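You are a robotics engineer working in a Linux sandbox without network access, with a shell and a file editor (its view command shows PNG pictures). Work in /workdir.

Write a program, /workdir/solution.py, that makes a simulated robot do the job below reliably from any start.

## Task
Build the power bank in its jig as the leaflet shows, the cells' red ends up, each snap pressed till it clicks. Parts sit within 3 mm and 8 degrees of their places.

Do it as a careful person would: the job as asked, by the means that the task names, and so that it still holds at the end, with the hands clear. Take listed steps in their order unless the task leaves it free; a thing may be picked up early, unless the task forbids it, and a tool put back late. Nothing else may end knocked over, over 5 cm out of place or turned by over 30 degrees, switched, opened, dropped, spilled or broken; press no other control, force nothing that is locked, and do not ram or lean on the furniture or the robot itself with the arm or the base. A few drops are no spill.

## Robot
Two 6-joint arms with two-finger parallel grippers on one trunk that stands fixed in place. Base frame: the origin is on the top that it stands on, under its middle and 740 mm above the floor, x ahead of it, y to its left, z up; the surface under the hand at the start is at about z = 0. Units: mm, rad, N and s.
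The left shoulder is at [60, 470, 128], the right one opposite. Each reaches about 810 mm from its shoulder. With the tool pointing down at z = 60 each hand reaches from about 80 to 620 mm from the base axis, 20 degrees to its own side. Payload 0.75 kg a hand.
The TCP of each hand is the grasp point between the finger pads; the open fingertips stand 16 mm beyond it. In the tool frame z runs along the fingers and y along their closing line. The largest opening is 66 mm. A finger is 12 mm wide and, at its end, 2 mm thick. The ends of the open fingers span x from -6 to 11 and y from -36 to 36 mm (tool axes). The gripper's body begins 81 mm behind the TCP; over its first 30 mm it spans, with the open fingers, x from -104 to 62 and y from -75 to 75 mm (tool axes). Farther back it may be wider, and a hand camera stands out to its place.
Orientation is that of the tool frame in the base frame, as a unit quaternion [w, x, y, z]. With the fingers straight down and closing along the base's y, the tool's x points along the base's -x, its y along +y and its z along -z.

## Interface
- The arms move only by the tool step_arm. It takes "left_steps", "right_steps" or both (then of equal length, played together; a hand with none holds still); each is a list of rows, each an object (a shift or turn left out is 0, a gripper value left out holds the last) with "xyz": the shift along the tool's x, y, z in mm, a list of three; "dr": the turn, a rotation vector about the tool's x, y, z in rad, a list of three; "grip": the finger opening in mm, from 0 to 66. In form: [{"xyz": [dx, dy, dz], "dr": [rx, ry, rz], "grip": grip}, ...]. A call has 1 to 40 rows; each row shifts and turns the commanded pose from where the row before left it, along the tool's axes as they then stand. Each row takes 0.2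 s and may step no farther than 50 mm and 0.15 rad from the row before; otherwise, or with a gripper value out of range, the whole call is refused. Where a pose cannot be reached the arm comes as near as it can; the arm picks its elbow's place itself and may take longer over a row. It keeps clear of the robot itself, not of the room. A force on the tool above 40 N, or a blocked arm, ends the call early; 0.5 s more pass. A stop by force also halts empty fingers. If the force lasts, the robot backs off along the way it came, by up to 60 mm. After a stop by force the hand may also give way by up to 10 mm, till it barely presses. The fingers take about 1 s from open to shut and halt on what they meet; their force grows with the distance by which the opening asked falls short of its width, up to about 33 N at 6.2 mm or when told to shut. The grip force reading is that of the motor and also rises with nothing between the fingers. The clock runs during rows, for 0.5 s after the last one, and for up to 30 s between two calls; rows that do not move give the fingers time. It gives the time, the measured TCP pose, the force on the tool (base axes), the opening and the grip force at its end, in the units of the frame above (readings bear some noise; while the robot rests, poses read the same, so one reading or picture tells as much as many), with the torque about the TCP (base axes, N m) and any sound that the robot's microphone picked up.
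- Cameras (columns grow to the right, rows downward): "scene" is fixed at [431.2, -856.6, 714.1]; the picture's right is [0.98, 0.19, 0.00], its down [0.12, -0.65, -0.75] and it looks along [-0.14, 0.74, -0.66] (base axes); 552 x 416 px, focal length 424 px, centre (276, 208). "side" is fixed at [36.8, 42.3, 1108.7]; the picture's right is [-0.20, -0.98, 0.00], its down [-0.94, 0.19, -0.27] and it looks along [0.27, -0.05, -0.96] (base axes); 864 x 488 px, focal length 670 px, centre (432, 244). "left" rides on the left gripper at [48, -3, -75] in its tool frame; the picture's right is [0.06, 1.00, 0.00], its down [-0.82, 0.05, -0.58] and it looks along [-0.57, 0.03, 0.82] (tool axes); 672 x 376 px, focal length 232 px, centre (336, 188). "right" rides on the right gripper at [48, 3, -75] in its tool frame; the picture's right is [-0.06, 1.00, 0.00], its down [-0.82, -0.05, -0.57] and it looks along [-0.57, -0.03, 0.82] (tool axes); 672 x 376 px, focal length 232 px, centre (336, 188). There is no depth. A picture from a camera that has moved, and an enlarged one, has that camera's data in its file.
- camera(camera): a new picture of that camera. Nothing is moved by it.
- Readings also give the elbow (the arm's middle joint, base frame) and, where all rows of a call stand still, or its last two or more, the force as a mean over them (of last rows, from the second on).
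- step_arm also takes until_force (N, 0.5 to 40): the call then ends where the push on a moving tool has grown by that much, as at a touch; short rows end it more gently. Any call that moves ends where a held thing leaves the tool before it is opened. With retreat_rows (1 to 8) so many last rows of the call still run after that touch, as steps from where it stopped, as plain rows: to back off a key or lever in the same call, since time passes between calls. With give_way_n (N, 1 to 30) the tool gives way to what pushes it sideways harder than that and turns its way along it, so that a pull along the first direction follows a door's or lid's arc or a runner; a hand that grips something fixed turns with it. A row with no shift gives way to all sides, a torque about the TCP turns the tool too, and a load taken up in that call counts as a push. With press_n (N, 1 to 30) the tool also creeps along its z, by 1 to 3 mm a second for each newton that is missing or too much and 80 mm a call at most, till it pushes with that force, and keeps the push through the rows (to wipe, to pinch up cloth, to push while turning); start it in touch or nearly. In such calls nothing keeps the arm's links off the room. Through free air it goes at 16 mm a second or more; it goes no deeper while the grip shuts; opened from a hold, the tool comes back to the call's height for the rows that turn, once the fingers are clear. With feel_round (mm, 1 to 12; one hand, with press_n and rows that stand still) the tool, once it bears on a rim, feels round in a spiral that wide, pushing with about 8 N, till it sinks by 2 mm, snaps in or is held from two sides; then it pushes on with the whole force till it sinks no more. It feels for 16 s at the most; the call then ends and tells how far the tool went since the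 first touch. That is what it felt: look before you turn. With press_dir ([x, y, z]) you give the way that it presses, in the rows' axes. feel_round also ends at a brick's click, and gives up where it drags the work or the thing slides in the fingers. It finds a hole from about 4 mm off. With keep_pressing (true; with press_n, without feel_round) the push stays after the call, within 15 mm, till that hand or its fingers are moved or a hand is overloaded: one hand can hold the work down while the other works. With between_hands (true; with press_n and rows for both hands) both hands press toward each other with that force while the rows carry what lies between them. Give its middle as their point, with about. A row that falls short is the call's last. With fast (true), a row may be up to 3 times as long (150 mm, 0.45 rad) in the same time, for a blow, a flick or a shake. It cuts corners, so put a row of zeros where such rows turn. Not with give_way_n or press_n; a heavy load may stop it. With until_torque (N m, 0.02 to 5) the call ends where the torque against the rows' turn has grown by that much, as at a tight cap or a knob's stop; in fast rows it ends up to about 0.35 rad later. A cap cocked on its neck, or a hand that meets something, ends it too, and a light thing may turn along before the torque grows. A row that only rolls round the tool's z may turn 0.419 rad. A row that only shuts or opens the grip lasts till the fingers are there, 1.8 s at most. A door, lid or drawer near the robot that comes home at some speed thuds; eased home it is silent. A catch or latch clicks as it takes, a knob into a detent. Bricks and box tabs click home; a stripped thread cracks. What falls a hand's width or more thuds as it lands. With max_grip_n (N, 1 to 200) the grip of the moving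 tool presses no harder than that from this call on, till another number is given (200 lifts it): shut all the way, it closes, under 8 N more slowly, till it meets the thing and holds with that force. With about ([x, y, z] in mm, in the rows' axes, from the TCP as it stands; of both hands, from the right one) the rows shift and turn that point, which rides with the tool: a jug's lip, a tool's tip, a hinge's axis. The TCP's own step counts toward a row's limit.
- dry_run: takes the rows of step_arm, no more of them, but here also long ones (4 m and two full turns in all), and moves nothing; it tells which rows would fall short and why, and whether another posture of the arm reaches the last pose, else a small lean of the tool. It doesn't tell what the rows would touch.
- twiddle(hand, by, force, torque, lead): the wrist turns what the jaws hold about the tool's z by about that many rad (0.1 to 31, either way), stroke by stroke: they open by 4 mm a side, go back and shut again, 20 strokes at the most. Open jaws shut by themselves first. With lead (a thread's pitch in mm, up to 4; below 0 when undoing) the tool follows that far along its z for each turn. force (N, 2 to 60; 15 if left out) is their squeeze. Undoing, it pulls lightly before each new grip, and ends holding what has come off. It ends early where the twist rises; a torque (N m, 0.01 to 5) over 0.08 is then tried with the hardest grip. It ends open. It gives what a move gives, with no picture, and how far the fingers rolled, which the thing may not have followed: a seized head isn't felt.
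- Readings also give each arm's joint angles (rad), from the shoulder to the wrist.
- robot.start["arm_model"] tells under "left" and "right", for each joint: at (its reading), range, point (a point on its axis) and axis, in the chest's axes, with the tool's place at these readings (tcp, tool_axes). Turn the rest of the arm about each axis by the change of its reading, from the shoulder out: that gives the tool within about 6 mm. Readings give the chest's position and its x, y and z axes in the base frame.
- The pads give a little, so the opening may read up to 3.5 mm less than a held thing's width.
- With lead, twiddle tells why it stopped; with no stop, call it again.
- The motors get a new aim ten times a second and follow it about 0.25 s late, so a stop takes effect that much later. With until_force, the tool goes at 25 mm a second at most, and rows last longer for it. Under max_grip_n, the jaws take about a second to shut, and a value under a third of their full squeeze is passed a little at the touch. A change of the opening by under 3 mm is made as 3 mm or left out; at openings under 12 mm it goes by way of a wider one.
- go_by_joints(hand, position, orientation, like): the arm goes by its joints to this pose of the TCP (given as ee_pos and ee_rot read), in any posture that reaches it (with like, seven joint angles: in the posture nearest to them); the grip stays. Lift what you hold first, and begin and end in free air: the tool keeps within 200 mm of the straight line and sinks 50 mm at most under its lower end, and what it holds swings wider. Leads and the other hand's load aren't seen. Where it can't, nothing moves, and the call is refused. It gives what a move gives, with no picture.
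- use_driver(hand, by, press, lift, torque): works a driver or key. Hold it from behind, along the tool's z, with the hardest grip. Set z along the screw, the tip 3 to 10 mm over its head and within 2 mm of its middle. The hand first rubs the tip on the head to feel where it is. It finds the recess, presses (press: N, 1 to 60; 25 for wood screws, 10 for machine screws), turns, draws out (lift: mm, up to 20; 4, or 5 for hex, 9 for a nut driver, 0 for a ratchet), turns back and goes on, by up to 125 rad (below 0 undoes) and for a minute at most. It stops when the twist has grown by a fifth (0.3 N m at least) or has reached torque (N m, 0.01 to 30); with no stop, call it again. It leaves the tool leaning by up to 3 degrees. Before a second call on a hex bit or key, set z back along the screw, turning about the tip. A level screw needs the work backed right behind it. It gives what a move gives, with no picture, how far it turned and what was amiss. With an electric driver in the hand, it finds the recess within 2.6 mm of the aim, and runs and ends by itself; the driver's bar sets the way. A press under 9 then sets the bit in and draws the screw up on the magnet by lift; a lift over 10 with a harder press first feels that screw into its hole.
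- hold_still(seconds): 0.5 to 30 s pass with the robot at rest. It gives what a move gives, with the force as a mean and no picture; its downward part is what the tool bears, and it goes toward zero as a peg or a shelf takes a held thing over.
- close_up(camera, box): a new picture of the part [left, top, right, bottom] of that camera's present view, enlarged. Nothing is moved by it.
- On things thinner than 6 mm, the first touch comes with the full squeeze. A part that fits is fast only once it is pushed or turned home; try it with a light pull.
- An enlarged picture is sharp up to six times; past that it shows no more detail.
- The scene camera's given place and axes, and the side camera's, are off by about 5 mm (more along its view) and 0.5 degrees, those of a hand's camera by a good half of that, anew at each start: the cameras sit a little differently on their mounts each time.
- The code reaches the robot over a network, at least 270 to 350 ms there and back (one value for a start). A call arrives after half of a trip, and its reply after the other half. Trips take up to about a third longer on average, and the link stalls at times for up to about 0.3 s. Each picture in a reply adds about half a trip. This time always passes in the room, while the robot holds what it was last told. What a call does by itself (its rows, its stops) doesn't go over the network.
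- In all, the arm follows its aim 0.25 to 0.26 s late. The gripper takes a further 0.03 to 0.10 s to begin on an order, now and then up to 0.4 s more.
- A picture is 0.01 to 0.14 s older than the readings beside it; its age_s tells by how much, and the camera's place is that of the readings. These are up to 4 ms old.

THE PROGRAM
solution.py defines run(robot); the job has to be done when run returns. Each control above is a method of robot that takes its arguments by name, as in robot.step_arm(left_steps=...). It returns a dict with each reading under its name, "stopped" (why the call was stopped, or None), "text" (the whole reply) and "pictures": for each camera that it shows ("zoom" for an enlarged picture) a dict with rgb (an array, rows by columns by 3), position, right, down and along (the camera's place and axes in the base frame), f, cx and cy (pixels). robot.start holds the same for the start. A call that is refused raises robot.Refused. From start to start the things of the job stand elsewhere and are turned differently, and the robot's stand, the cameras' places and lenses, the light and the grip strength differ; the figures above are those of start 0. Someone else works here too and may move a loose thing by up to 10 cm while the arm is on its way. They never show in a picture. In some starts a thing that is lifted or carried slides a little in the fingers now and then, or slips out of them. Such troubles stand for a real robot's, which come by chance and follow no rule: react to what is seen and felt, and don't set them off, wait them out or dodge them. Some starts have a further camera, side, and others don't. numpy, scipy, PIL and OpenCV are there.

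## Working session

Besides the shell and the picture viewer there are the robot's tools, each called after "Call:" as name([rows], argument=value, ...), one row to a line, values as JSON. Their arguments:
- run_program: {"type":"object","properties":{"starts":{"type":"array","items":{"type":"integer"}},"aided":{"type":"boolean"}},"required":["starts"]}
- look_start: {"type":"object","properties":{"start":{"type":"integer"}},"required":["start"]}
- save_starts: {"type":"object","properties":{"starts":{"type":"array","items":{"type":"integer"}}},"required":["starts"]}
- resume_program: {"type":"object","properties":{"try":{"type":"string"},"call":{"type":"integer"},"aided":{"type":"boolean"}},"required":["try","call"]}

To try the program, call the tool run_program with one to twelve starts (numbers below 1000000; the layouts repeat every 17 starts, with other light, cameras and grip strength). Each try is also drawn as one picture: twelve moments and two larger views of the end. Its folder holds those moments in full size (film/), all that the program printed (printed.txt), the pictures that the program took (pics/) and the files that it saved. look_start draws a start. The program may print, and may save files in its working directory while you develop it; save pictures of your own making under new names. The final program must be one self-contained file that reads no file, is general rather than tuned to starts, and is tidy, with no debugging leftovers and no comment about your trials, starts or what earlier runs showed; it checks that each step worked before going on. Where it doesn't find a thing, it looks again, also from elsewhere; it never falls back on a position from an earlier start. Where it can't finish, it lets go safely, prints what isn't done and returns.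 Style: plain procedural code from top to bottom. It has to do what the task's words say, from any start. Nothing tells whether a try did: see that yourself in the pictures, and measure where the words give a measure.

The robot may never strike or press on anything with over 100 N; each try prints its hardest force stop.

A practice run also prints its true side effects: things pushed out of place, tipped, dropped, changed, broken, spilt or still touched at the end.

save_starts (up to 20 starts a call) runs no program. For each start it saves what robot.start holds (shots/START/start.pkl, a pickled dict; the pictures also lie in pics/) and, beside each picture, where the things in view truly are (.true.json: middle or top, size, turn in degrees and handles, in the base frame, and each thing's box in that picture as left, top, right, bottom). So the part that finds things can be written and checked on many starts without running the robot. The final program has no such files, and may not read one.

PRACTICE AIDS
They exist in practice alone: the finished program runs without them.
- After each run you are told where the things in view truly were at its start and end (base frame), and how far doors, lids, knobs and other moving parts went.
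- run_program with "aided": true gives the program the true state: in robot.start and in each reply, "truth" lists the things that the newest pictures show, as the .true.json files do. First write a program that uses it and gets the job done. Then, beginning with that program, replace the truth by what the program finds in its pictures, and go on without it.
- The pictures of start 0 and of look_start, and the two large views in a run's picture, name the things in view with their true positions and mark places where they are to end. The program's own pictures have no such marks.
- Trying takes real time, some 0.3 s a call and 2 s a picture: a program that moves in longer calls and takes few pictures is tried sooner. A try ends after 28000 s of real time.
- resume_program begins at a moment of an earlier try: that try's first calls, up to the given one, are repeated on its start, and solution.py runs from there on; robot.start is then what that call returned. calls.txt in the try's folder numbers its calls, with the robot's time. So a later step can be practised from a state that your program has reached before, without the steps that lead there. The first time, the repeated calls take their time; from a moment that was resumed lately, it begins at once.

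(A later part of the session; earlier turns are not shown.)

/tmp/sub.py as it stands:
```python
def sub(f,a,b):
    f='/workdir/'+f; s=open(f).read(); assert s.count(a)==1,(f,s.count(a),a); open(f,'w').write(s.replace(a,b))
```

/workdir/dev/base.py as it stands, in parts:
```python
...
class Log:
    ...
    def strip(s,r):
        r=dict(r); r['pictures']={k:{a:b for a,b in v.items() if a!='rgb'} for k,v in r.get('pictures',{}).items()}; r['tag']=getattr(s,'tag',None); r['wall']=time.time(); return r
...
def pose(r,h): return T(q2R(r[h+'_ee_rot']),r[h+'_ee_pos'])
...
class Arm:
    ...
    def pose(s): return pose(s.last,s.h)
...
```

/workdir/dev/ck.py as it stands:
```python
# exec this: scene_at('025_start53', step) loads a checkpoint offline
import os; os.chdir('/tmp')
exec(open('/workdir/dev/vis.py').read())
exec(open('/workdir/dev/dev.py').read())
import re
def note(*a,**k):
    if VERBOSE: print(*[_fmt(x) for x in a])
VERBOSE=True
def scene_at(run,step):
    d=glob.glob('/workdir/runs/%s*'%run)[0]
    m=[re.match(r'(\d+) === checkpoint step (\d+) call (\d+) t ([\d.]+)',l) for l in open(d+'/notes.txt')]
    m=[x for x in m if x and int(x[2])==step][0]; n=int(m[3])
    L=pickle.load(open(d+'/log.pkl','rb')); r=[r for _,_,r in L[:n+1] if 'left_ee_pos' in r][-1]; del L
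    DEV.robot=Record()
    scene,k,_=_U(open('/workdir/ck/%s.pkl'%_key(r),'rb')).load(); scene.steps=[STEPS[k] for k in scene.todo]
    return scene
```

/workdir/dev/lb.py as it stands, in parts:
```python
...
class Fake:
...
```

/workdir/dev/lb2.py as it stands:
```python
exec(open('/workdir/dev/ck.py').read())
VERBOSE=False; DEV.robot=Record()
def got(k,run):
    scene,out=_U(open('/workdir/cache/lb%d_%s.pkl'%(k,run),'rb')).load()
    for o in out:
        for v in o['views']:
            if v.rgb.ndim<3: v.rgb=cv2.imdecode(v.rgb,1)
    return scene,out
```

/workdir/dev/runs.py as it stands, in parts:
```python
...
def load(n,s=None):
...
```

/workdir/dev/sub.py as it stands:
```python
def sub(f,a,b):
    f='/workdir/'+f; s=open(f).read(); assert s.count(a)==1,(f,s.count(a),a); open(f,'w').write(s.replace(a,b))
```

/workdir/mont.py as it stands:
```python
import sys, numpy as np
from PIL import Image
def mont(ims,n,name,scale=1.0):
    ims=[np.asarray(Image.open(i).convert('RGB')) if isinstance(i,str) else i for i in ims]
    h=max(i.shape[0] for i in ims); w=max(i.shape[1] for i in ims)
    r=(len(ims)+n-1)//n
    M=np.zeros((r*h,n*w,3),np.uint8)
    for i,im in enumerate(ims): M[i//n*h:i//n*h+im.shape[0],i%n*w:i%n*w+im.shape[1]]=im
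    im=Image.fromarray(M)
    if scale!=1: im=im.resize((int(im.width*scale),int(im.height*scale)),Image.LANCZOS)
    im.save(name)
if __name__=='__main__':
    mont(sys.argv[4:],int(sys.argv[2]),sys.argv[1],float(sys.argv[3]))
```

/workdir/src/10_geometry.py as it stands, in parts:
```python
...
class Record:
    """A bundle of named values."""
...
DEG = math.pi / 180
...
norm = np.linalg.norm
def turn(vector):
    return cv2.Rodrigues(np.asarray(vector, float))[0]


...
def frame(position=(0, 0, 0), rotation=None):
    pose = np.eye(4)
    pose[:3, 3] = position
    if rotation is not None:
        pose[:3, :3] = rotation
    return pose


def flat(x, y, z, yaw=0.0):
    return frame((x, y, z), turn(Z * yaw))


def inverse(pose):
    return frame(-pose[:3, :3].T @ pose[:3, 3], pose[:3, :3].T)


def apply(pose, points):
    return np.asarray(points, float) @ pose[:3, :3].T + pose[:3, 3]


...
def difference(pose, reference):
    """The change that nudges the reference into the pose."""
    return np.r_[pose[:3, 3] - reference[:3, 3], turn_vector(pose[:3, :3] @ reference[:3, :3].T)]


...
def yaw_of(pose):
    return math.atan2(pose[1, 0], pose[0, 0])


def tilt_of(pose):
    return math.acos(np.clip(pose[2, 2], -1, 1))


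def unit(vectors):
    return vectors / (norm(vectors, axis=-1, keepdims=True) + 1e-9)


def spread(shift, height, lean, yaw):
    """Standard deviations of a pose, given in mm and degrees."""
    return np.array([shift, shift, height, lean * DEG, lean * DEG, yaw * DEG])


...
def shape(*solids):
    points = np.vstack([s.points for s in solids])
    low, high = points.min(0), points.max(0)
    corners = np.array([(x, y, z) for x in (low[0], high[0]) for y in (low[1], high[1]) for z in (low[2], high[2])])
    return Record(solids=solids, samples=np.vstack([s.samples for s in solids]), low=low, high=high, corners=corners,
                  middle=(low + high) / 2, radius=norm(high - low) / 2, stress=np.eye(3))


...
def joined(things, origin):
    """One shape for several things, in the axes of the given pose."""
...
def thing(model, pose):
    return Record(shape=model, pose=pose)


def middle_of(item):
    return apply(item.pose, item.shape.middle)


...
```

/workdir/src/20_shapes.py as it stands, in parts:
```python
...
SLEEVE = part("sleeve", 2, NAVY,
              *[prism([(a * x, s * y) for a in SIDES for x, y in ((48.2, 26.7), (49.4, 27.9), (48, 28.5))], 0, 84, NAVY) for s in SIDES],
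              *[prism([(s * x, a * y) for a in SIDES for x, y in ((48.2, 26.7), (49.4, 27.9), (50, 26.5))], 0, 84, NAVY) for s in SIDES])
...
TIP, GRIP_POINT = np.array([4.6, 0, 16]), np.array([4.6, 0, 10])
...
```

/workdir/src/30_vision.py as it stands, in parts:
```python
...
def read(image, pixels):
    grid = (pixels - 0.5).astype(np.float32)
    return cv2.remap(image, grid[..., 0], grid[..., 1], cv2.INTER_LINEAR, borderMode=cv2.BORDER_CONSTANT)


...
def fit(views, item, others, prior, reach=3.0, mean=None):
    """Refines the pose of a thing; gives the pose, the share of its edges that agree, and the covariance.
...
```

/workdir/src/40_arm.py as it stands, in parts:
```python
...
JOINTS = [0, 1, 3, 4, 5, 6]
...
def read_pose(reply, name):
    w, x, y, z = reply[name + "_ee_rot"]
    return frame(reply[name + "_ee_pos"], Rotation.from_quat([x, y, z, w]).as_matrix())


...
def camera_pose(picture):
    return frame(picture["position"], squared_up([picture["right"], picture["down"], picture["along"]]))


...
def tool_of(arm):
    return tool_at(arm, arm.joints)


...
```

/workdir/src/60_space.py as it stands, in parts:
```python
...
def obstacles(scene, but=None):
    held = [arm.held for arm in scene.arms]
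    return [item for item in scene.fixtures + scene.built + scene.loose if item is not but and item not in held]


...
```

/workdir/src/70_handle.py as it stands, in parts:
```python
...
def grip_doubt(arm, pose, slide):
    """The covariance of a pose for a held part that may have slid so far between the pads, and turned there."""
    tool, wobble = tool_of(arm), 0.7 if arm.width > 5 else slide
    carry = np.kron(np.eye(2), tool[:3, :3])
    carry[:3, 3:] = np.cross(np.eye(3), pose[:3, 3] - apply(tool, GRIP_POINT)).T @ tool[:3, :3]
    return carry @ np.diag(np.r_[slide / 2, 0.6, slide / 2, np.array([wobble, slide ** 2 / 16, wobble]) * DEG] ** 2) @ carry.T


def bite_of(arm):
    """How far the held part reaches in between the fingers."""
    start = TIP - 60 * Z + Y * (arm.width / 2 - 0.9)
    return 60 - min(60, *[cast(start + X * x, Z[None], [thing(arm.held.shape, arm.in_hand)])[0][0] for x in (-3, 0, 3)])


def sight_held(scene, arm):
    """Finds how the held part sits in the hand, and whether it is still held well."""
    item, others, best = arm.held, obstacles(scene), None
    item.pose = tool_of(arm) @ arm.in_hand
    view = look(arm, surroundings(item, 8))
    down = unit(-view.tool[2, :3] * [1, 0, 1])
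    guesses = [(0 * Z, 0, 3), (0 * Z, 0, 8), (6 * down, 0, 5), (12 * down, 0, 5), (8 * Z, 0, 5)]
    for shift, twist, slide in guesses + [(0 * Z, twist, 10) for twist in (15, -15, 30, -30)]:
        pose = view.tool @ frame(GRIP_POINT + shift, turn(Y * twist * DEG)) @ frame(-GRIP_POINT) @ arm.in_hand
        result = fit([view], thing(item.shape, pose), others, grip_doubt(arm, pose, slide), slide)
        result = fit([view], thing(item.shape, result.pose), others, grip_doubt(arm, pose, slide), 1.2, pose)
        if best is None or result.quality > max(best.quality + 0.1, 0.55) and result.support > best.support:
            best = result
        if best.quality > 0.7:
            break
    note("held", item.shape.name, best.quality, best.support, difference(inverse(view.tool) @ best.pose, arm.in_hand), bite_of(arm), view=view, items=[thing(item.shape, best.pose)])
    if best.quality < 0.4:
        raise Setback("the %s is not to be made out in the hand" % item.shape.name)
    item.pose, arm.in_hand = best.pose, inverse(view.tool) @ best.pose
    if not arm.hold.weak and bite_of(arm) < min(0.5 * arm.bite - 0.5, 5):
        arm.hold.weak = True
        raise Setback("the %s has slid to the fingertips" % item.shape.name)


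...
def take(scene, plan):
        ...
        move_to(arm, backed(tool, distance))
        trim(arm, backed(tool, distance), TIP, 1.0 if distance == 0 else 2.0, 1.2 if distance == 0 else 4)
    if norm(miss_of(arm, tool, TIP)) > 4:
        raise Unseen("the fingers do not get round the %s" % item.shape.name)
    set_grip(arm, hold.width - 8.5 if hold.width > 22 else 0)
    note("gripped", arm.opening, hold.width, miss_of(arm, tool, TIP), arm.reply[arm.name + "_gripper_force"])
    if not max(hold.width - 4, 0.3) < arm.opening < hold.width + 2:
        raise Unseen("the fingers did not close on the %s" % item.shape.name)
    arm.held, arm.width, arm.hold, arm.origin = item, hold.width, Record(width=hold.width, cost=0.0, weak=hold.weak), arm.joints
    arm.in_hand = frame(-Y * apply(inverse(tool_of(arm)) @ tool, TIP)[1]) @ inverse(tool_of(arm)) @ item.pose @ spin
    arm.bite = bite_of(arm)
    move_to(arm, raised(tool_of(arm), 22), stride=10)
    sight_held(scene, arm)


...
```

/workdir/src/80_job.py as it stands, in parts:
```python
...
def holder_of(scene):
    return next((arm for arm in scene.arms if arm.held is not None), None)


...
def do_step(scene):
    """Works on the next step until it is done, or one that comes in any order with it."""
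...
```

View /workdir/view/a.png

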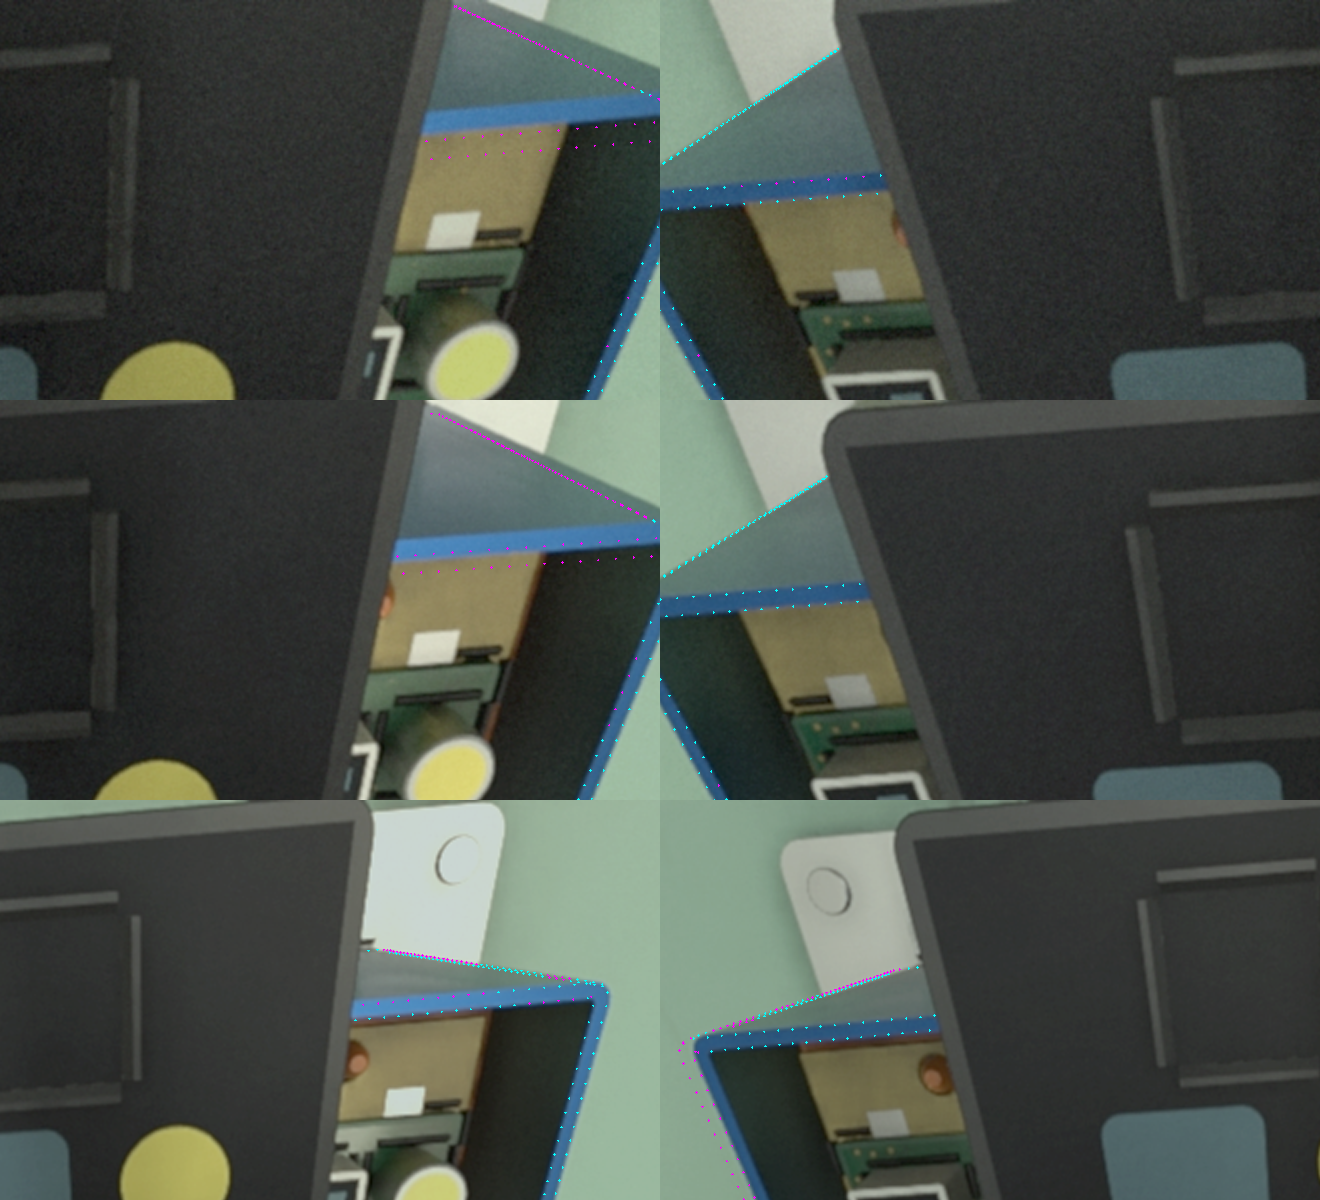

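```bash
cd /workdir && cat > /tmp/t3.py <<'E'
exec(open('/workdir/dev/lb2.py').read())
k=int(sys.argv[1])
for f in sorted(glob.glob('/workdir/cache/lb%d_028*'%k)):
    run=f.split('lb%d_'%k)[1][:-4]; scene,out=got(k,run); o=out[0]
    L=pickle.load(open('/workdir/runs/%s/log.pkl'%run,'rb')); zs=[i for i in range(o['i']-8,o['i']+1) if L[i][0]=='close_up'][-3:]
    h='right' if 'right_steps' in L[zs[0]-1][1] else 'left'; m0=inverse(read_pose(L[0][2],h))@camera_pose(L[0][2]['pictures'][h])
    s=run[-3:]+h[0]
    work=joined([scene.jig]+scene.built,scene.jig.pose) if k==14 else joined([i for i in scene.built if i.shape is SLEEVE],scene.jig.pose)
    for i,v in zip(zs,o['views']):
        d=difference(camera_pose(L[i][2]['pictures']['zoom']),read_pose(L[i-1][2],h)@m0)
        best=max([fit([v],thing(work,fit([v],thing(work,o['res']@flat(x,y,0)),[],spread(2,.05,.01,.3),2).pose),[],spread(2,.05,.01,.3),1.2,o['res']) for x,y in ((0,0),(2,0),(-2,0),(0,2),(0,-2))],key=lambda r:r.support)
        e=difference(best.pose,o['res'])
        dj=np.sign(np.round(np.array(L[i-1][2][h+'_joint angles'])-[r for _,_,r in L[:i-1] if h+'_ee_pos' in r][-1][h+'_joint angles'],3))[JOINTS]
        s+=' | creep %.1f %s [%4.1f %4.1f] q%.2f'%(norm(d[:3]),''.join('-0+'[int(x)+1] for x in dj),e[0],e[1],best.quality)
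    print(s); del L
E
export OPENBLAS_NUM_THREADS=1; (python3 /tmp/t3.py 15 > /tmp/a.txt 2>&1 & python3 /tmp/t3.py 14 > /tmp/b.txt 2>&1; wait); cat /tmp/a.txt; echo; cat /tmp/b.txt
```

```text
100r | creep 1.9 +-+--+ [-0.0  0.1] q0.72 | creep 1.5 -+-++- [-0.2 -0.1] q0.83 | creep 1.6 +-+--+ [ 0.0  0.0] q0.00
101r | creep 1.6 -+-++- [-0.0  0.1] q0.86 | creep 1.6 +-+--+ [-0.0 -0.0] q0.89 | creep 1.6 -+-++- [ 0.0  0.0] q0.00
102r | creep 1.6 -+-++- [ 0.2 -0.2] q0.71 | creep 1.6 +-+--+ [ 0.2  0.2] q0.89 | creep 1.6 -+-++- [ 0.0  1.8] q0.43
t91r | creep 1.7 -+-++- [-0.2  0.1] q0.94 | creep 1.7 +-+--+ [-0.3 -0.2] q0.89 | creep 1.6 -+-++- [ 0.0  0.0] q0.00
t92r | creep 2.4 --+--- [ 0.0  1.8] q0.55 | creep 1.3 +-++-+ [-0.0 -0.0] q0.65 | creep 1.4 -+-++- [ 0.0  0.0] q0.00
t93r | creep 1.3 -+--+- [ 0.1 -0.1] q0.69 | creep 1.3 +-++-+ [-1.7  0.0] q0.69 | creep 1.4 -+-++- [ 0.0  0.0] q0.00
t94r | creep 1.9 -+-++- [ 0.0 -0.0] q0.72 | creep 1.7 +-+--+ [ 0.0  0.0] q0.91 | creep 1.5 -+-++- [ 0.0  0.0] q0.00
t95r | creep 1.8 -+-++- [-0.0 -2.5] q0.86 | creep 1.6 +-+--+ [ 0.0  0.0] q0.89 | creep 1.5 -+-++- [ 0.0  0.0] q0.00
t96r | creep 1.5 -+-++- [-0.0 -1.2] q0.72 | creep 1.9 +-+--+ [ 0.0  0.0] q0.88 | creep 2.0 -+-++- [ 0.0  0.0] q0.00
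t97r | creep 0.9 +-+--+ [-0.1 -1.7] q0.70 | creep 0.7 -+-++- [ 0.0 -1.9] q0.84 | creep 1.1 +-+--+ [ 0.0  0.0] q0.00
t98r | creep 1.8 -+-++- [ 0.2 -0.2] q0.77 | creep 1.9 +-+--+ [ 0.1  0.2] q0.90 | creep 1.8 -+-++- [ 0.0  0.0] q0.00
t99l | creep 1.0 +-+--+ [ 0.0 -0.0] q0.89 | creep 1.3 -+-++- [ 0.0 -0.2] q0.88 | creep 1.0 ++---+ [ 0.0  0.0] q0.00

100l | creep 1.8 +-+--+ [ 0.2  0.5] q0.67 | creep 1.8 -+-++- [-0.2 -0.0] q0.65 | creep 1.5 +-+--+ [-0.3 -0.3] q0.77
101r | creep 1.7 -+-++- [ 0.2 -0.1] q0.65 | creep 1.6 +-+--+ [-0.0 -0.2] q0.71 | creep 1.7 -+-++- [ 0.3 -0.9] q0.57
102r | creep 1.4 -+-++- [ 0.1 -0.7] q0.64 | creep 1.6 +-++-+ [ 0.1  0.0] q0.70 | creep 1.4 -+--+- [-0.3 -0.2] q0.69
t91r | creep 1.6 -+-++- [ 0.0 -0.2] q0.71 | creep 1.7 +-+--+ [-0.0  0.3] q0.69 | creep 1.9 -+-++- [-0.1  0.6] q0.82
t92r | creep 1.5 -+-0+- [-0.0  0.0] q0.72 | creep 1.7 +-++-+ [-0.0 -0.9] q0.76 | creep 1.5 -+-0+- [-0.1 -0.1] q0.81
t93r | creep 1.3 -+-++- [ 0.1  0.1] q0.72 | creep 1.4 +-++-+ [ 0.3 -0.0] q0.79 | creep 1.2 -+--+- [-0.0 -0.1] q0.79
t94r | creep 1.8 -+-++- [-0.1  0.3] q0.70 | creep 1.8 +-+--+ [ 0.1 -0.5] q0.75 | creep 1.9 -+-++- [-0.1 -0.7] q0.68
t95r | creep 2.0 -+-++- [-0.4 -1.3] q0.51 | creep 1.6 +-+--+ [ 0.0  0.1] q0.64 | creep 2.0 -+-++- [-0.2 -0.0] q0.63
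t96r | creep 2.3 -+-++- [ 0.1 -0.4] q0.65 | creep 2.0 +-+--+ [-0.0  0.3] q0.78 | creep 2.0 -+-++- [ 0.0  0.0] q0.62
t97r | creep 1.2 -+-++- [ 0.1  0.2] q0.70 | creep 1.3 +-+--+ [ 0.0 -0.3] q0.82 | creep 1.4 -+-++- [ 0.0  0.3] q0.87
t98r | creep 1.9 -+-++- [-0.0 -0.1] q0.70 | creep 2.0 +-+--+ [-0.0  0.1] q0.78 | creep 2.2 -+-0+- [ 0.2  0.7] q0.76
t99r | creep 1.1 -+--+- [ 0.2  0.4] q0.61 | creep 1.5 +-++-+ [ 0.1 -0.6] q0.75 | creep 1.1 -+--+- [-0.0  0.1] q0.79
```

```bash
cd /workdir && cat > /tmp/t4.py <<'E'
exec(open('/workdir/dev/ck.py').read())
for run in ('028_start95','028_start92'):
    L=pickle.load(open('/workdir/runs/%s/log.pkl'%run,'rb'))
    D=[]
    for i,(n,k,r) in enumerate(L):
        if n=='close_up' and k['camera']=='right':
            last=[x for _,_,x in L[:i] if 'right_ee_pos' in x][-1]; h='right'
            m0=inverse(read_pose(L[0][2],h))@camera_pose(L[0][2]['pictures'][h])
            m=inverse(read_pose(last,h))@camera_pose(r['pictures']['zoom']); d=difference(m,m0); D.append(np.r_[i,d[:3],d[3:]/DEG,last['right_opening']])
    D=np.array(D); print(run,list(L[int(D[0,0])][2]),list(L[int(D[0,0])][2]['pictures']['zoom'])); print(np.percentile(D[:,1:],[0,5,50,95,100],axis=0)); print(D[-20:-6])
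E
OPENBLAS_NUM_THREADS=1 python3 /tmp/t4.py
```

```text
028_start95 ['stopped', 'text', '1.72 times; it has an f, cx and cy of its own', 'truth', 'pictures', 'tag', 'wall'] ['position', 'right', 'down', 'along', 'f', 'cx', 'cy', 'age_s']
[[-0.9 -2.2 -1.5 -0.3 -0.2 -0.2  1.4]
 [-0.5 -2.  -0.7 -0.1 -0.2 -0.1 11.6]
 [-0.1 -1.5 -0.1 -0.1 -0.1 -0.  42.8]
 [ 1.2 -0.1  0.4  0.   0.   0.  66. ]
 [ 2.2  0.5  1.2  0.1  0.1  0.1 66. ]]
[[664.   -0.1  -1.6  -0.3  -0.   -0.1  -0.1  55.6]
 [669.   -0.4  -1.7  -0.   -0.   -0.2  -0.   55.6]
 [670.   -0.4  -1.6  -0.   -0.   -0.2  -0.   55.6]
 [682.    0.   -1.9  -0.6  -0.1  -0.1  -0.1  61.5]
 [683.   -0.1  -1.9  -1.   -0.   -0.2  -0.1  61.5]
 [686.   -0.4  -1.    0.1  -0.    0.   -0.   49.6]
 [697.   -0.7  -1.4  -0.1  -0.   -0.1  -0.1  66. ]
 [698.   -0.9  -1.3  -0.4  -0.   -0.1  -0.1  66. ]
 [702.    0.3  -0.2   0.1  -0.1   0.   -0.   30.9]
 [704.    0.2  -0.4  -0.2  -0.1   0.   -0.1  30.9]
 [709.    0.4  -0.3  -0.   -0.1  -0.1  -0.   11.6]
 [711.   -0.1  -1.9  -0.3  -0.1  -0.1  -0.   11.6]
 [713.   -0.1  -1.7  -0.5  -0.1  -0.1   0.   11.6]
 [716.    0.1  -1.8  -0.5  -0.1  -0.1  -0.1  11.6]]
028_start92 ['stopped', 'text', '1.72 times; it has an f, cx and cy of its own', 'truth', 'pictures', 'tag', 'wall'] ['position', 'right', 'down', 'along', 'f', 'cx', 'cy', 'age_s']
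[[-2.  -1.7 -1.2 -0.1 -0.1 -0.1  1.2]
 [-1.8 -1.4 -0.6 -0.  -0.  -0.  11.4]
 [-1.3 -0.3 -0.1  0.1  0.1  0.  35.8]
 [ 0.   0.3  0.4  0.2  0.2  0.1 66. ]
 [ 0.7  0.4  0.7  0.2  0.2  0.3 66. ]]
[[615.   -1.3  -0.5  -0.2   0.2   0.1  -0.   55.7]
 [618.   -1.4  -0.5   0.2   0.    0.1   0.1  55.7]
 [619.   -1.3  -0.5   0.2   0.    0.1   0.1  55.7]
 [635.   -1.6  -0.2  -0.2   0.1   0.1   0.   61.7]
 [636.   -1.6  -0.3  -0.5   0.2   0.    0.   61.7]
 [639.   -1.1  -0.1   0.1   0.1   0.   -0.1  49.7]
 [651.   -1.3  -0.3  -0.1   0.1   0.    0.   66. ]
 [652.   -1.3  -0.3  -0.3   0.1   0.    0.   66. ]
 [656.   -1.3  -0.1   0.3   0.1   0.1   0.   31. ]
 [658.   -1.5  -0.2   0.    0.1  -0.    0.1  31. ]
 [664.   -1.7  -0.2  -0.3   0.1   0.2   0.   11.5]
 [666.   -1.4   0.2  -0.    0.2   0.    0.1  11.5]
 [668.   -1.8   0.1  -0.2   0.1   0.1   0.1  11.5]
 [671.   -1.2  -0.4  -0.2   0.1   0.2  -0.   11.5]]
```

```bash
cd /workdir && cat > /tmp/t4.py <<'E'
exec(open('/workdir/dev/ck.py').read())
for run in ('028_start95','028_start92','028_start96','028_start93'):
    L=pickle.load(open('/workdir/runs/%s/log.pkl'%run,'rb')); h='right'
    A=[];b=[];I=[]
    for i,(n,k,r) in enumerate(L):
        if n=='close_up' and k['camera']==h:
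            last=[x for _,_,x in L[:i] if 'right_ee_pos' in x][-1]; P=read_pose(last,h)
            A.append(np.c_[P[:3,:3],np.eye(3)]); b.append(np.array(r['pictures']['zoom']['position'])-P[:3,3]); I.append(i)
    x=np.linalg.lstsq(np.vstack(A),np.concatenate(b),rcond=None)[0]; res=np.array(b)-np.array(A)@x
    print(run,x,'resid pct',np.percentile(norm(res,axis=1),[50,90,95,99,100]))
    notes=open('/workdir/runs/%s/notes.txt'%run).read().splitlines()
    for i,e in zip(I,res):
        if norm(e)>.7: print('  ',i,e,len(L[i-1][1].get('right_steps',[])),[l[:40] for l in notes if l.startswith('%d '%i)][:1])
E
OPENBLAS_NUM_THREADS=1 python3 /tmp/t4.py | cut -c1-150 | head -70
```

```text
028_start95 [ 47.6   2.8 -75.4   0.6   1.   -0.1] resid pct [0.3 0.6 0.7 1.1 1.5]
   94 [-0.  -0.3 -0.7] 0 ['94 base 0.67 138.26 [-0.   0.   0.   0.1']
   158 [ 0.1  0.1 -0.8] 0 ['158 base 0.83 354.45 [-0.5  0.1 -0.2 -0.']
   174 [ 0.2  0.3 -1. ] 5 ['174 sight cell 0.81 0.91 [-0.   0.1  0.7']
   178 [0.4 0.3 0.6] 5 ['178 held cell 0.87 142.00 [ 0.4  1.3  1.']
   402 [-0.4  0.9 -0.6] 15 ['402 held contact plate 0.69 204.20 [ 0. ']
   499 [ 0.2 -0.   0.7] 0 ['499 seated 0.83 [-0.1  0.3 -0.5 -0.4  0.']
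   624 [ 0.5 -0.2  1.3] 0 ['624 seated 0.97 [-0.3  0.4 -1.6  0.5  0.']
   683 [ 0.1 -0.2  0.8] 0 ['683 seated 0.88 [ 0.5 -0.6 -0.5  0.7 -0.']
   731 [0.2 0.1 0.7] 0 ['731 seated 0.96 [ 1.3  0.3  3.6  0.1  2.']
028_start92 [ 47.5   2.8 -75.3  -0.5   0.9  -0.1] resid pct [0.3 0.5 0.6 0.9 1.2]
   30 [ 0.  -0.9  0. ] 6 []
   119 [ 0.1  0.1 -0.7] 0 ['119 base 0.97 515.87 [ 0.2  0.  -0.3  0.']
   445 [0.1 0.3 0.6] 0 ['445 seated 0.92 [ 0.2 -0.2  1.  -0.4 -0.']
   582 [-0.2 -0.4 -0.7] 0 ['582 base 0.75 124.56 [-0.  -0.1  0.7  0.']
   611 [0.2 0.5 1.1] 7 []
   678 [-0.3 -0.1  0.8] 0 ['678 seated 0.95 [ 0.9 -0.3  2.9  0.6  2.']
028_start96 [ 47.5   2.9 -75.3   0.3   1.2  -0. ] resid pct [0.3 0.6 0.7 0.8 1.2]
   52 [-0.  -0.1 -0.8] 10 []
   129 [-0.1  0.  -0.8] 5 ['129 sight cell 0.89 0.98 [ 0.3  0.4 -0.5']
   138 [-0.5 -0.3  1.1] 3 ['138 base 0.94 192.53 [ 0.6 -1.  -0.   0.']
028_start93 [ 47.6   2.8 -75.2   1.   -0.5   0.1] resid pct [0.3 0.6 0.7 0.9 1. ]
   115 [-0.3 -0.2  0.7] 5 ['115 held cell 0.94 150.72 [-0.4 -0.1  0.']
   134 [-0.  -0.   0.7] 0 ['134 seated 0.93 [-0.7  0.3  0.   0.1  1.']
   161 [-0.3  0.3  0.7] 0 ['161 seated 0.93 [ 0.   0.2  1.1  0.3  0.']
   173 [ 0.   0.3 -0.8] 16 ['173 held cell 0.95 151.25 [ 0.3 -0.1 -0.']
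   434 [-0.3  0.   1. ] 5 ['434 held torch emitter 0.80 23.08 [-0.  ']
   448 [-0.1  0.1  0.7] 0 ['448 seated 0.81 [ 0.1 -0.   0.3 -0.7  0.']
   544 [ 0.1 -0.6 -0.4] 0 ['544 base 0.86 151.05 [-0.1  0.1 -0.5  0.']
```

```bash
cd /workdir && cat > /tmp/t5.py <<'E'
import sys,pickle,re,numpy as np
for run in sys.argv[1:]:
    d='/workdir/runs/'+run; L=pickle.load(open(d+'/log.pkl','rb')); T=[];cur={}
    for _,_,r in L:
        cur={**cur,**{t['name']:t for t in r.get('truth') or []}}; T.append(cur)
    part=None; fin=T[-1]['blue sleeve']; print(run,fin['centre'],fin['yaw'])
    for l in open(d+'/notes.txt'):
        w=l.split()
        if len(w)>2 and w[1]=='plan': part=w[2]
        if part=='sleeve' and w[1] in('over','sunk','held') and w[2]!='more':
            a=T[int(w[0])]['blue sleeve']
            if a['foot_top_z'][0]<35 and abs(a['centre'][0]-fin['centre'][0])<8: print('  ',l[:58].strip().ljust(58),np.subtract(a['centre'],fin['centre']),a['yaw']-fin['yaw'],a['tilt'])
E
python3 /tmp/t5.py 028_start101 028_start94 | head -56
```

```text
028_start101 [264.0, 100.0, 58.0] -90.0
   567 held sleeve 0.84 192.74 [-0.3 -0.2  0.   0.2 -0.4  0.1 [ 0. -2.  9.] 2.0 1
   572 over [-0.1  1.   4.2] [0.9, -0.2, -0.5]                [ 0.  0. 11.] 3.0 1
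   573 sunk [-0.1  0.7 -1.1] [-1.4, -1.7, 1.8] None           [0. 0. 5.] 2.0 1
   577 held sleeve 0.88 234.23 [ 0.1 -0.1  0.   0.1  0.1  0.2 [ 0. -2.  9.] 3.0 1
   579 over [-0.1  0.8  2.9] [1.8, 5.1, -0.5]                 [ 0.  0. 10.] 3.0 1
   580 sunk [ 0.8 -0.4 -1.2] [-1.2, -5.0, 2.3] None           [ 1. -1.  5.] 2.0 1
   584 held sleeve 0.87 229.19 [-0.1 -0.2 -0.1  0.2  0.   0.3 [-1. -1. 11.] 3.0 1
   586 over [-0.   0.8  4.6] [-2.6, -5.3, -0.6]               [ 0. -1. 11.] 3.0 1
   587 sunk [ 0.2 -0.  -0.9] [-1.2, -3.3, 1.4] None           [ 0. -1.  5.] 4.0 1
   591 held sleeve 0.86 228.58 [ 0.  -0.2 -0.   0.2 -0.   0.2 [ 0. -1. 10.] 3.0 1
   593 over [-0.   0.4  3.6] [3.7, 8.3, -3.9]                 [ 0. -1. 10.] 2.0 1
   594 sunk [-0.2 -0.1 -0.8] [-3.6, -6.5, 5.3] None           [-1. -1.  6.] 2.0 1
   598 held sleeve 0.88 231.42 [ 0.1 -0.1 -0.   0.1  0.1  0.1 [ 0. -1.  9.] 3.0 1
   599 over [0.1 0.7 2.8] [0.1, 0.1, 1.6]                     [ 0. -1.  9.] 3.0 1
   600 sunk [ 0.1  1.  -0.9] [-1.0, -3.6, 4.4] None           [ 0. -1.  5.] 3.0 1
   621 held sleeve 0.85 222.78 [ 0.  -0.1 -0.2  0.1  0.1  0.1 [-1.  0. 10.] 3.0 0
   623 over [0.6 0.3 2.8] [2.1, 2.7, -1.8]                    [ 0. -1.  9.] 2.0 0
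   624 sunk [ 0.2  0.1 -1. ] [-2.9, -7.3, 3.6] None           [-1.  0.  5.] 3.0 0
   628 held sleeve 0.86 225.66 [-0.1 -0.1 -0.1  0.  -0.1  0.1 [ 0.  0. 10.] 3.0 1
   630 over [-0.1  0.4  2.9] [-0.6, 0.2, -2.0]                [-1. -1.  9.] 3.0 0
   631 sunk [ 0.2  0.4 -1.1] [-2.1, -3.0, 4.9] None           [-1. -1.  5.] 3.0 0
   635 held sleeve 0.86 225.77 [-0.  -0.1  0.   0.1 -0.1  0.1 [-1. -1. 10.] 3.0 1
   640 over [0.6 0.2 4.9] [0.4, 0.9, -0.7]                    [-1. -1. 11.] 4.0 1
   641 sunk [ 0.6  0.8 -0.8] [-2.8, -4.0, 3.8] None           [-1.  0.  5.] 4.0 0
   645 held sleeve 0.84 213.94 [-0.5 -0.  -0.2  0.  -0.5  0.1 [ 0. -1. 11.] 3.0 1
   652 over [0.9 0.7 5. ] [0.4, 1.1, -0.7]                    [ 0.  0. 11.] 2.0 0
   653 sunk [ 0.8  0.3 -0.6] [-1.7, -1.8, 4.2] None           [0. 0. 5.] 2.0 0
   657 held sleeve 0.89 234.99 [ 0.  -0.1  0.1  0.1 -0.   0.1 [-1.  0.  8.] 3.0 0
   658 over [-0.3  0.5  2.7] [0.7, 1.7, 1.8]                  [-1.  0.  8.] 3.0 0
   659 sunk [ 0.  -0.1 -1. ] [-2.7, -6.8, 5.2] None           [-1. -1.  5.] 3.0 0
   702 held sleeve 0.94 255.92 [ 0.1 -0.3 -0.1  0.2  0.   0.5 [-1.  0.  9.] 2.0 0
   707 over [0.3 0.7 3.4] [-1.6, -3.1, -1.2]                  [ 0.  0. 10.] 3.0 1
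   708 sunk [ 0.5  1.  -2. ] [0.2, -1.0, 3.2] None            [0. 0. 5.] 2.0 0
028_start94 [265.0, 0.0, 58.0] -90.0
   598 held sleeve 0.92 227.32 [ 0.2  0.1 -0.  -0.1  0.2  0.  [-1. -1. 10.] 0.0 0
   602 over [-0.1  1.2  4.1] [-0.7, -0.5, -1.2]               [ 0.  1. 10.] 0.0 1
   603 sunk [ 0.8  1.2 -1.4] [0.2, 0.4, 0.5] None             [0. 1. 5.] 0.0 1
   607 held sleeve 0.92 226.52 [ 0.  0. -0. -0.  0.  0.] 21.6 [-1. -1. 11.] 0.0 1
   612 over [0.9 0.3 3.9] [-0.1, 0.3, -0.9]                   [ 0.  0. 11.] 0.0 1
   613 sunk [0.7 0.5 0.6] [0.5, 1.5, 1.7] None                [0. 0. 7.] 0.0 1
   617 held sleeve 0.92 227.22 [-0.   0.1  0.  -0.  -0.  -0.  [ 0.  0. 11.] 0.0 1
   622 over [0.6 0.5 4.7] [0.7, 1.1, -2.5]                    [ 0.  0. 11.] 1.0 1
   623 sunk [-0.1  0.1 -0.8] [-0.6, -1.6, 0.7] None           [0. 0. 6.] 1.0 1
   627 held sleeve 0.90 222.67 [ 0.  0. -0. -0. -0.  0.] 21.7 [ 0. -1. 10.] 0.0 1
   631 over [0.7 0.7 5.2] [-1.6, -2.2, -2.5]                  [ 1.  0. 12.] 0.0 1
   632 sunk [ 1.  -0.3  0. ] [-2.5, -4.3, -0.5] None          [ 1. -1.  7.] 0.0 0
   636 held sleeve 0.92 223.62 [-0.6 -0.1  0.1  0.1 -0.5 -0.  [-2. -2. 14.] 0.0 1
   642 over [0.5 0.1 4. ] [1.2, 2.0, -0.4]                    [ 0. -1. 11.] 0.0 1
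   643 sunk [-0.1  0.1 -1.1] [-1.9, -2.2, 0.9] None           [0. 0. 6.] 0.0 1
   696 held sleeve 0.90 220.40 [ 0.2 -0.1 -0.   0.1  0.2  0.  [-1.  0. 10.] 0.0 1
   703 over [0.6 0.6 6.3] [-0.5, -0.7, -2.1]                  [ 0.  0. 13.] 0.0 1
   704 sunk [ 0.2 -0.7 -1.8] [-0.6, -3.0, 0.6] None           [ 0. -1.  5.] 0.0 1
```

```bash
cd /workdir && awk '$1>=540 && $1<=578' runs/028_start101/notes.txt | cut -c1-130; grep calibrated runs/028_start101/notes.txt; python3 mont.py view/a.png 2 0.95 runs/028_start101/v/{151,152}.jpg
```

```text
540 gripped 56.20 57 [0.2 0.5 0.6] 32.60
542 held sleeve 0.88 218.28 [ 0.  -0.5 -0.2  0.4 -0.2  0.4] 36.34 #146
542 plan sleeve right 16.22 seat [33] 0 72
544 held sleeve 0.89 220.70 [ 0.2 -0.3  0.   0.2  0.2  0.4] 36.64 #147
550 base 0.77 50.89 [ 0.6 -2.   0.4  0.1  0.5  0. ] [ 0.  -0.   0.4 -0.  -0.  -0.4] #148
553 held sleeve 0.84 202.29 [ 0.  -0.2  0.1  0.2 -0.1  0.3] 36.19 #149
554 base 0.74 56.00 [ 0.1 -0.1 -0.4 -0.1  0.   0.2] [ 0.  -0.   0.3 -0.  -0.1 -0. ] #150
562 over [-1.5  0.2  4. ] [-2.0, -1.7, -3.9]
563 sunk [-0.6  1.  -1. ] [0.2, 1.8, 2.6] None
564 sunk more [-2.  -0.5 -5.6] [-4.0, -7.2, -1.7] None
567 held sleeve 0.84 192.74 [-0.3 -0.2  0.   0.2 -0.4  0.1] 36.01 #151
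568 base 0.73 77.65 [-0.1  0.1 -0.1  0.1  0.1 -0. ] [-0.1  0.6  0.4 -0.  -0.1  0.4] #152
572 over [-0.1  1.   4.2] [0.9, -0.2, -0.5]
573 sunk [-0.1  0.7 -1.1] [-1.4, -1.7, 1.8] None
574 sunk more [-0.2  0.8 -1.2] [-2.0, -4.2, 4.2] None
577 held sleeve 0.88 234.23 [ 0.1 -0.1  0.   0.1  0.1  0.2] 36.31 #153
578 base 0.72 77.17 [ 0.1 -0.6 -0.5  0.   0.  -0.1] [-0.1  1.   0.5 -0.  -0.1  0.2] #154
48 calibrated left 7 7 [-0.1 -0.2  0.2  1.6 -2.9 -0.7 -0.6  0.2 -0.2  0.  -0.2]
61 calibrated right 6 6 [-0.7 -0.5  0.4  0.1 -0.1 -0.3 -0.2 -0.1 -0.1  0.1  0.1]
```

View /workdir/view/a.png

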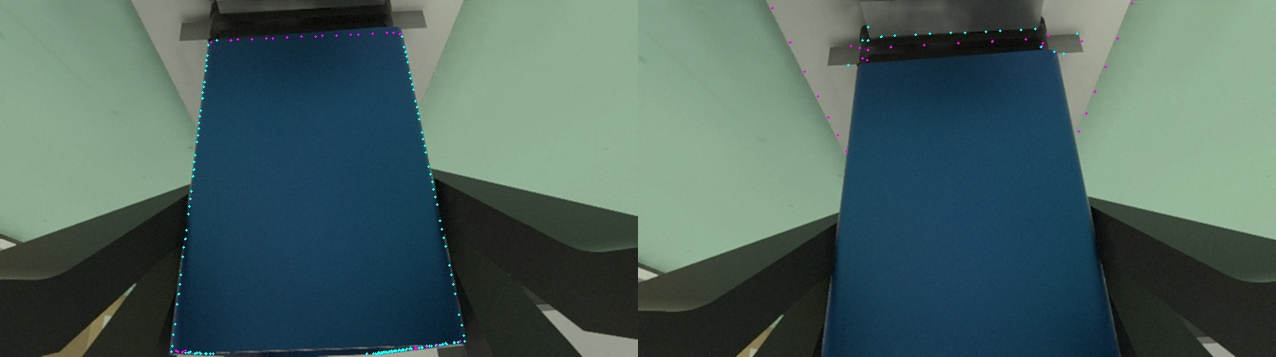

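```bash
cd /workdir && cat > dev/sh.py <<'E'
# sh.py step run... : replays a step with the old code; a shadow copy of the hand is estimated with the new sight_held
exec(open('/workdir/dev/lb.py').read().split('def grab')[0])
NEW=dict(globals())
import types
G=globals()
def fresh(files):
    ns=dict(G)
    for f in files: exec(compile(open(f).read(),f,'exec'),ns)
    return ns
new=fresh(['/workdir/src/70_handle.py'])
exec(compile(open('/workdir/src_028/70_handle.py').read(),'old','exec'))
NAMES={0:'lower cell spacer',9:'upper cell spacer',10:'contact plate',11:'charging circuit',13:'charge display',14:'blue sleeve',15:'top cap'}
def go(run,k):
    global sight_held,look,take
    scene=scene_at(run,k); b,n=run.split('_start'); F=Fake(); F.d,F.L=load(int(b),int(n))
    F.i=[int(l.split()[0]) for l in open(F.d+'/notes.txt') if '=== checkpoint step %d '%k in l][0]
    for a in scene.arms: a.robot=F
    DEV.robot=F; keep=sight_held; keeplook=look; keeptake=take; S=Record(arm=None,view=None,plan=None); out=[]
    def mylook(*a): S.view=keeplook(*a); return S.view
    def mytake(scene,plan): S.arm=None; S.plan=plan; return keeptake(scene,plan)
    def hook(scene,arm):
        if S.arm is None:
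            S.arm=Record(**vars(arm)); S.arm.held=thing(arm.held.shape,arm.held.pose); S.arm.hold=Record(**vars(arm.hold)); S.arm.hold.across=S.plan.hold.pose[:3,1]
        keep(scene,arm); S.arm.joints=arm.joints; new['look']=lambda *a:S.view; new['obstacles']=lambda sc:obstacles(sc)
        new['sight_held'](scene,S.arm)
        cur={}
        for _,_,r in F.L[:F.i+1]: cur.update({t['name']:t for t in r.get('truth') or []})
        t=cur[NAMES[k]]
        if t['tilt']<10 and norm((arm.held.pose-scene.jig.pose)[:2,3])<25:
            fin=[x for _,_,r in F.L for x in r.get('truth') or [] if x['name']=='lower cell spacer'][-1]['yaw']
            out.append([((yaw_of(p)-yaw_of(scene.jig.pose))/DEG-(t['yaw']+90)+90)%180-90 for p in (arm.held.pose,S.arm.held.pose)]+[norm(arm.held.pose[:3,3]-S.arm.held.pose[:3,3]),tilt_of(arm.held.pose)/DEG-t['tilt'],tilt_of(S.arm.held.pose)/DEG-t['tilt']])
    sight_held=hook; look=mylook; take=mytake
    try: do_step(scene)
    except Done: print('(diverged)',end='')
    except Setback as e: print('(%s)'%e,end='')
    sight_held=keep; look=keeplook; take=keeptake
    o=np.array(out); print(run[-3:],len(o),'yaw err old %.1f new %.1f; shift max %.1f'%(o[:,0].mean(),o[:,1].mean(),o[:,2].max()),flush=True)
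for run in sys.argv[2:]: go(run,int(sys.argv[1]))
E
python3 - <<'E'
exec(open('dev/sub.py').read())
sub('src/70_handle.py','''def bite_of(arm):''','''def flat_on_pads(arm, pose):
    """The pose of the held part, turned so that the faces that it is held by lie flat on the pads."""
    tool = tool_of(arm)
    pivot, cocked = apply(tool, GRIP_POINT), np.cross(pose[:3, :3] @ arm.hold.across, tool[:3, 1])
    return frame(pivot, turn(cocked * (arm.width > 5))) @ frame(-pivot) @ pose


def bite_of(arm):''')
sub('src/70_handle.py','''        result = fit([view], thing(item.shape, pose), others, grip_doubt(arm, pose, slide), slide)
        result = fit([view], thing(item.shape, result.pose), others, grip_doubt(arm, pose, slide), 1.2, pose)
''','''        doubt, mean = grip_doubt(arm, pose, slide), flat_on_pads(arm, pose)
        result = fit([view], thing(item.shape, pose), others, doubt, slide, mean)
        result = fit([view], thing(item.shape, result.pose), others, doubt, 1.2, mean)
''')
sub('src/70_handle.py','''    arm.held, arm.width, arm.hold, arm.origin = item, hold.width, Record(width=hold.width, cost=0.0, weak=hold.weak), arm.joints
''','''    arm.held, arm.width, arm.origin = item, hold.width, arm.joints
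    arm.hold = Record(width=hold.width, across=hold.pose[:3, 1], cost=0.0, weak=hold.weak)
''')
E
export OPENBLAS_NUM_THREADS=1; R=$(ls runs | grep "^028"); (python3 dev/sh.py 14 $R > /tmp/a.txt 2>&1 &  python3 dev/sh.py 15 $R >/tmp/b.txt 2>&1; wait); paste /tmp/a.txt /tmp/b.txt;  (python3 dev/sh.py 10 $R > /tmp/a.txt 2>&1 &  python3 dev/sh.py 11 $R >/tmp/b.txt 2>&1; wait); paste /tmp/a.txt /tmp/b.txt
```

```text
100 4 yaw err old 0.1 new 0.0; shift max 0.1	100 2 yaw err old 0.3 new 0.3; shift max 0.0
101 17 yaw err old -2.9 new -1.1; shift max 1.5	101 2 yaw err old -0.6 new -0.6; shift max 0.0
102 4 yaw err old 0.2 new 0.2; shift max 1.2	102 2 yaw err old -0.1 new -0.1; shift max 0.0
t91 3 yaw err old 0.0 new 0.0; shift max 0.0	t91 4 yaw err old 0.1 new 0.1; shift max 0.0
t92 3 yaw err old -0.2 new -0.1; shift max 0.2	t92 2 yaw err old -0.1 new -0.1; shift max 0.0
t93 3 yaw err old 0.1 new 0.1; shift max 1.1	t93 2 yaw err old -0.3 new -0.3; shift max 0.0
t94 13 yaw err old 0.0 new 0.0; shift max 0.0	t94 2 yaw err old 0.0 new 0.0; shift max 0.0
t95 3 yaw err old 0.2 new 0.2; shift max 0.1	t95 3 yaw err old 0.1 new 0.1; shift max 0.5
t96 4 yaw err old 0.1 new 0.1; shift max 0.1	t96 3 yaw err old 0.0 new 0.0; shift max 0.0
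t97 3 yaw err old 0.2 new 0.2; shift max 0.1	t97 20 yaw err old 0.1 new 0.1; shift max 0.1
t98 3 yaw err old 0.1 new 0.1; shift max 0.5	t98 2 yaw err old 0.1 new 0.1; shift max 0.0
t99 3 yaw err old -0.0 new -0.1; shift max 0.7	t99 2 yaw err old 0.0 new 0.0; shift max 0.0
100 2 yaw err old -0.2 new -0.2; shift max 0.0	100 2 yaw err old 0.1 new 0.1; shift max 0.0
101 2 yaw err old -0.3 new -0.3; shift max 0.0	101 4 yaw err old -0.3 new -0.3; shift max 0.0
102 2 yaw err old 0.5 new 0.4; shift max 0.1	102 2 yaw err old -0.0 new -0.0; shift max 0.0
t91 2 yaw err old -0.3 new -0.3; shift max 0.0	t91 2 yaw err old 0.1 new 0.1; shift max 0.0
t92 2 yaw err old -0.0 new -0.0; shift max 0.0	t92 2 yaw err old 0.1 new 0.1; shift max 0.0
t93 2 yaw err old 0.0 new 0.0; shift max 0.0	t93 2 yaw err old -0.3 new -0.3; shift max 0.0
t94 2 yaw err old 0.1 new 0.0; shift max 0.0	t94 2 yaw err old -0.1 new -0.1; shift max 0.0
t95 2 yaw err old -0.1 new -0.1; shift max 0.0	t95 2 yaw err old 0.0 new 0.0; shift max 0.0
t96 2 yaw err old -0.2 new -0.2; shift max 0.0	t96 2 yaw err old 0.0 new 0.0; shift max 0.0
t97 2 yaw err old 0.3 new 0.3; shift max 0.0	t97 3 yaw err old -0.2 new -0.2; shift max 0.0
t98 2 yaw err old 0.1 new 0.1; shift max 0.0	t98 2 yaw err old 0.0 new 0.0; shift max 0.0
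t99 2 yaw err old 0.2 new 0.1; shift max 0.0	t99 2 yaw err old -0.1 new -0.1; shift max 0.0
```

```bash
cd /workdir && python3 - <<'E'
exec(open('dev/sub.py').read())
sub('dev/sh.py','global sight_held,look,take','global sight_held,look,take,locate_base')
sub('dev/sh.py','    sight_held=hook;','''    klb=locate_base; E=[]
    def lb(scene,step,views,jig,reach):
        res=klb(scene,step,views,jig,reach); arm=holder_of(scene)
        if arm and reach==2:
            tr=lambda n:[x for _,_,r in F.L[:n] for x in r.get('truth') or [] if x['name']==NAMES[k]][-1]['centre']
            true=np.subtract(tr(F.i+1),tr(10**6)); R=tool_of(arm)[:3,:3]; x=unit(R[:,0]*[1,1,0]); B=np.array([x,np.cross(x,Z),Z])
            E.append(np.concatenate([B@(middle_of(h)-apply(res@step.seat,h.shape.middle)-true) for h in (arm.held,S.arm.held)]))
        return res
    locate_base=lb
    sight_held=hook;''')
sub('dev/sh.py',"    o=np.array(out); print(run[-3:],","    locate_base=klb; o=np.array(out); print(run[-3:],np.mean(E,0),")
E
export OPENBLAS_NUM_THREADS=1; R=$(ls runs | grep "^028"); (python3 dev/sh.py 14 $(echo $R | cut -d' ' -f1-6) > /tmp/a.txt 2>&1 &  python3 dev/sh.py 14 $(echo $R | cut -d' ' -f7-12) >/tmp/b.txt 2>&1; wait); cat /tmp/a.txt /tmp/b.txt
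```

```text
100 [ 1.3 -0.6 -1.5  1.3 -0.6 -1.5] 4 yaw err old 0.1 new 0.0; shift max 0.1
101 [-1.1 -0.5 -0.2 -1.1  0.8 -0.2] 17 yaw err old -2.9 new -1.1; shift max 1.5
102 [ 1.3 -0.1 -1.1  1.2  0.2 -1.1] 4 yaw err old 0.2 new 0.2; shift max 1.2
t91 [ 1.2 -1.1 -0.   1.2 -1.1 -0. ] 3 yaw err old 0.0 new 0.0; shift max 0.0
t92 [ 0.   0.8 -0.5  0.   0.9 -0.5] 3 yaw err old -0.2 new -0.1; shift max 0.2
t93 [-0.1  0.5 -1.1 -0.1  0.8 -1.1] 3 yaw err old 0.1 new 0.1; shift max 1.1
t94 [-0.5 -0.3 -1.  -0.5 -0.3 -1. ] 13 yaw err old 0.0 new 0.0; shift max 0.0
t95 [-1.2 -0.3 -1.3 -1.2 -0.3 -1.3] 3 yaw err old 0.2 new 0.2; shift max 0.1
t96 [ 1.3  1.5 -1.   1.3  1.5 -1. ] 4 yaw err old 0.1 new 0.1; shift max 0.1
t97 [ 0.9  0.3 -1.3  0.9  0.3 -1.3] 3 yaw err old 0.2 new 0.2; shift max 0.1
t98 [ 1.3 -0.2 -1.   1.3 -0.1 -1. ] 3 yaw err old 0.1 new 0.1; shift max 0.5
t99 [ 1.6  0.8 -1.1  1.6  0.9 -1. ] 3 yaw err old -0.0 new -0.1; shift max 0.7
```

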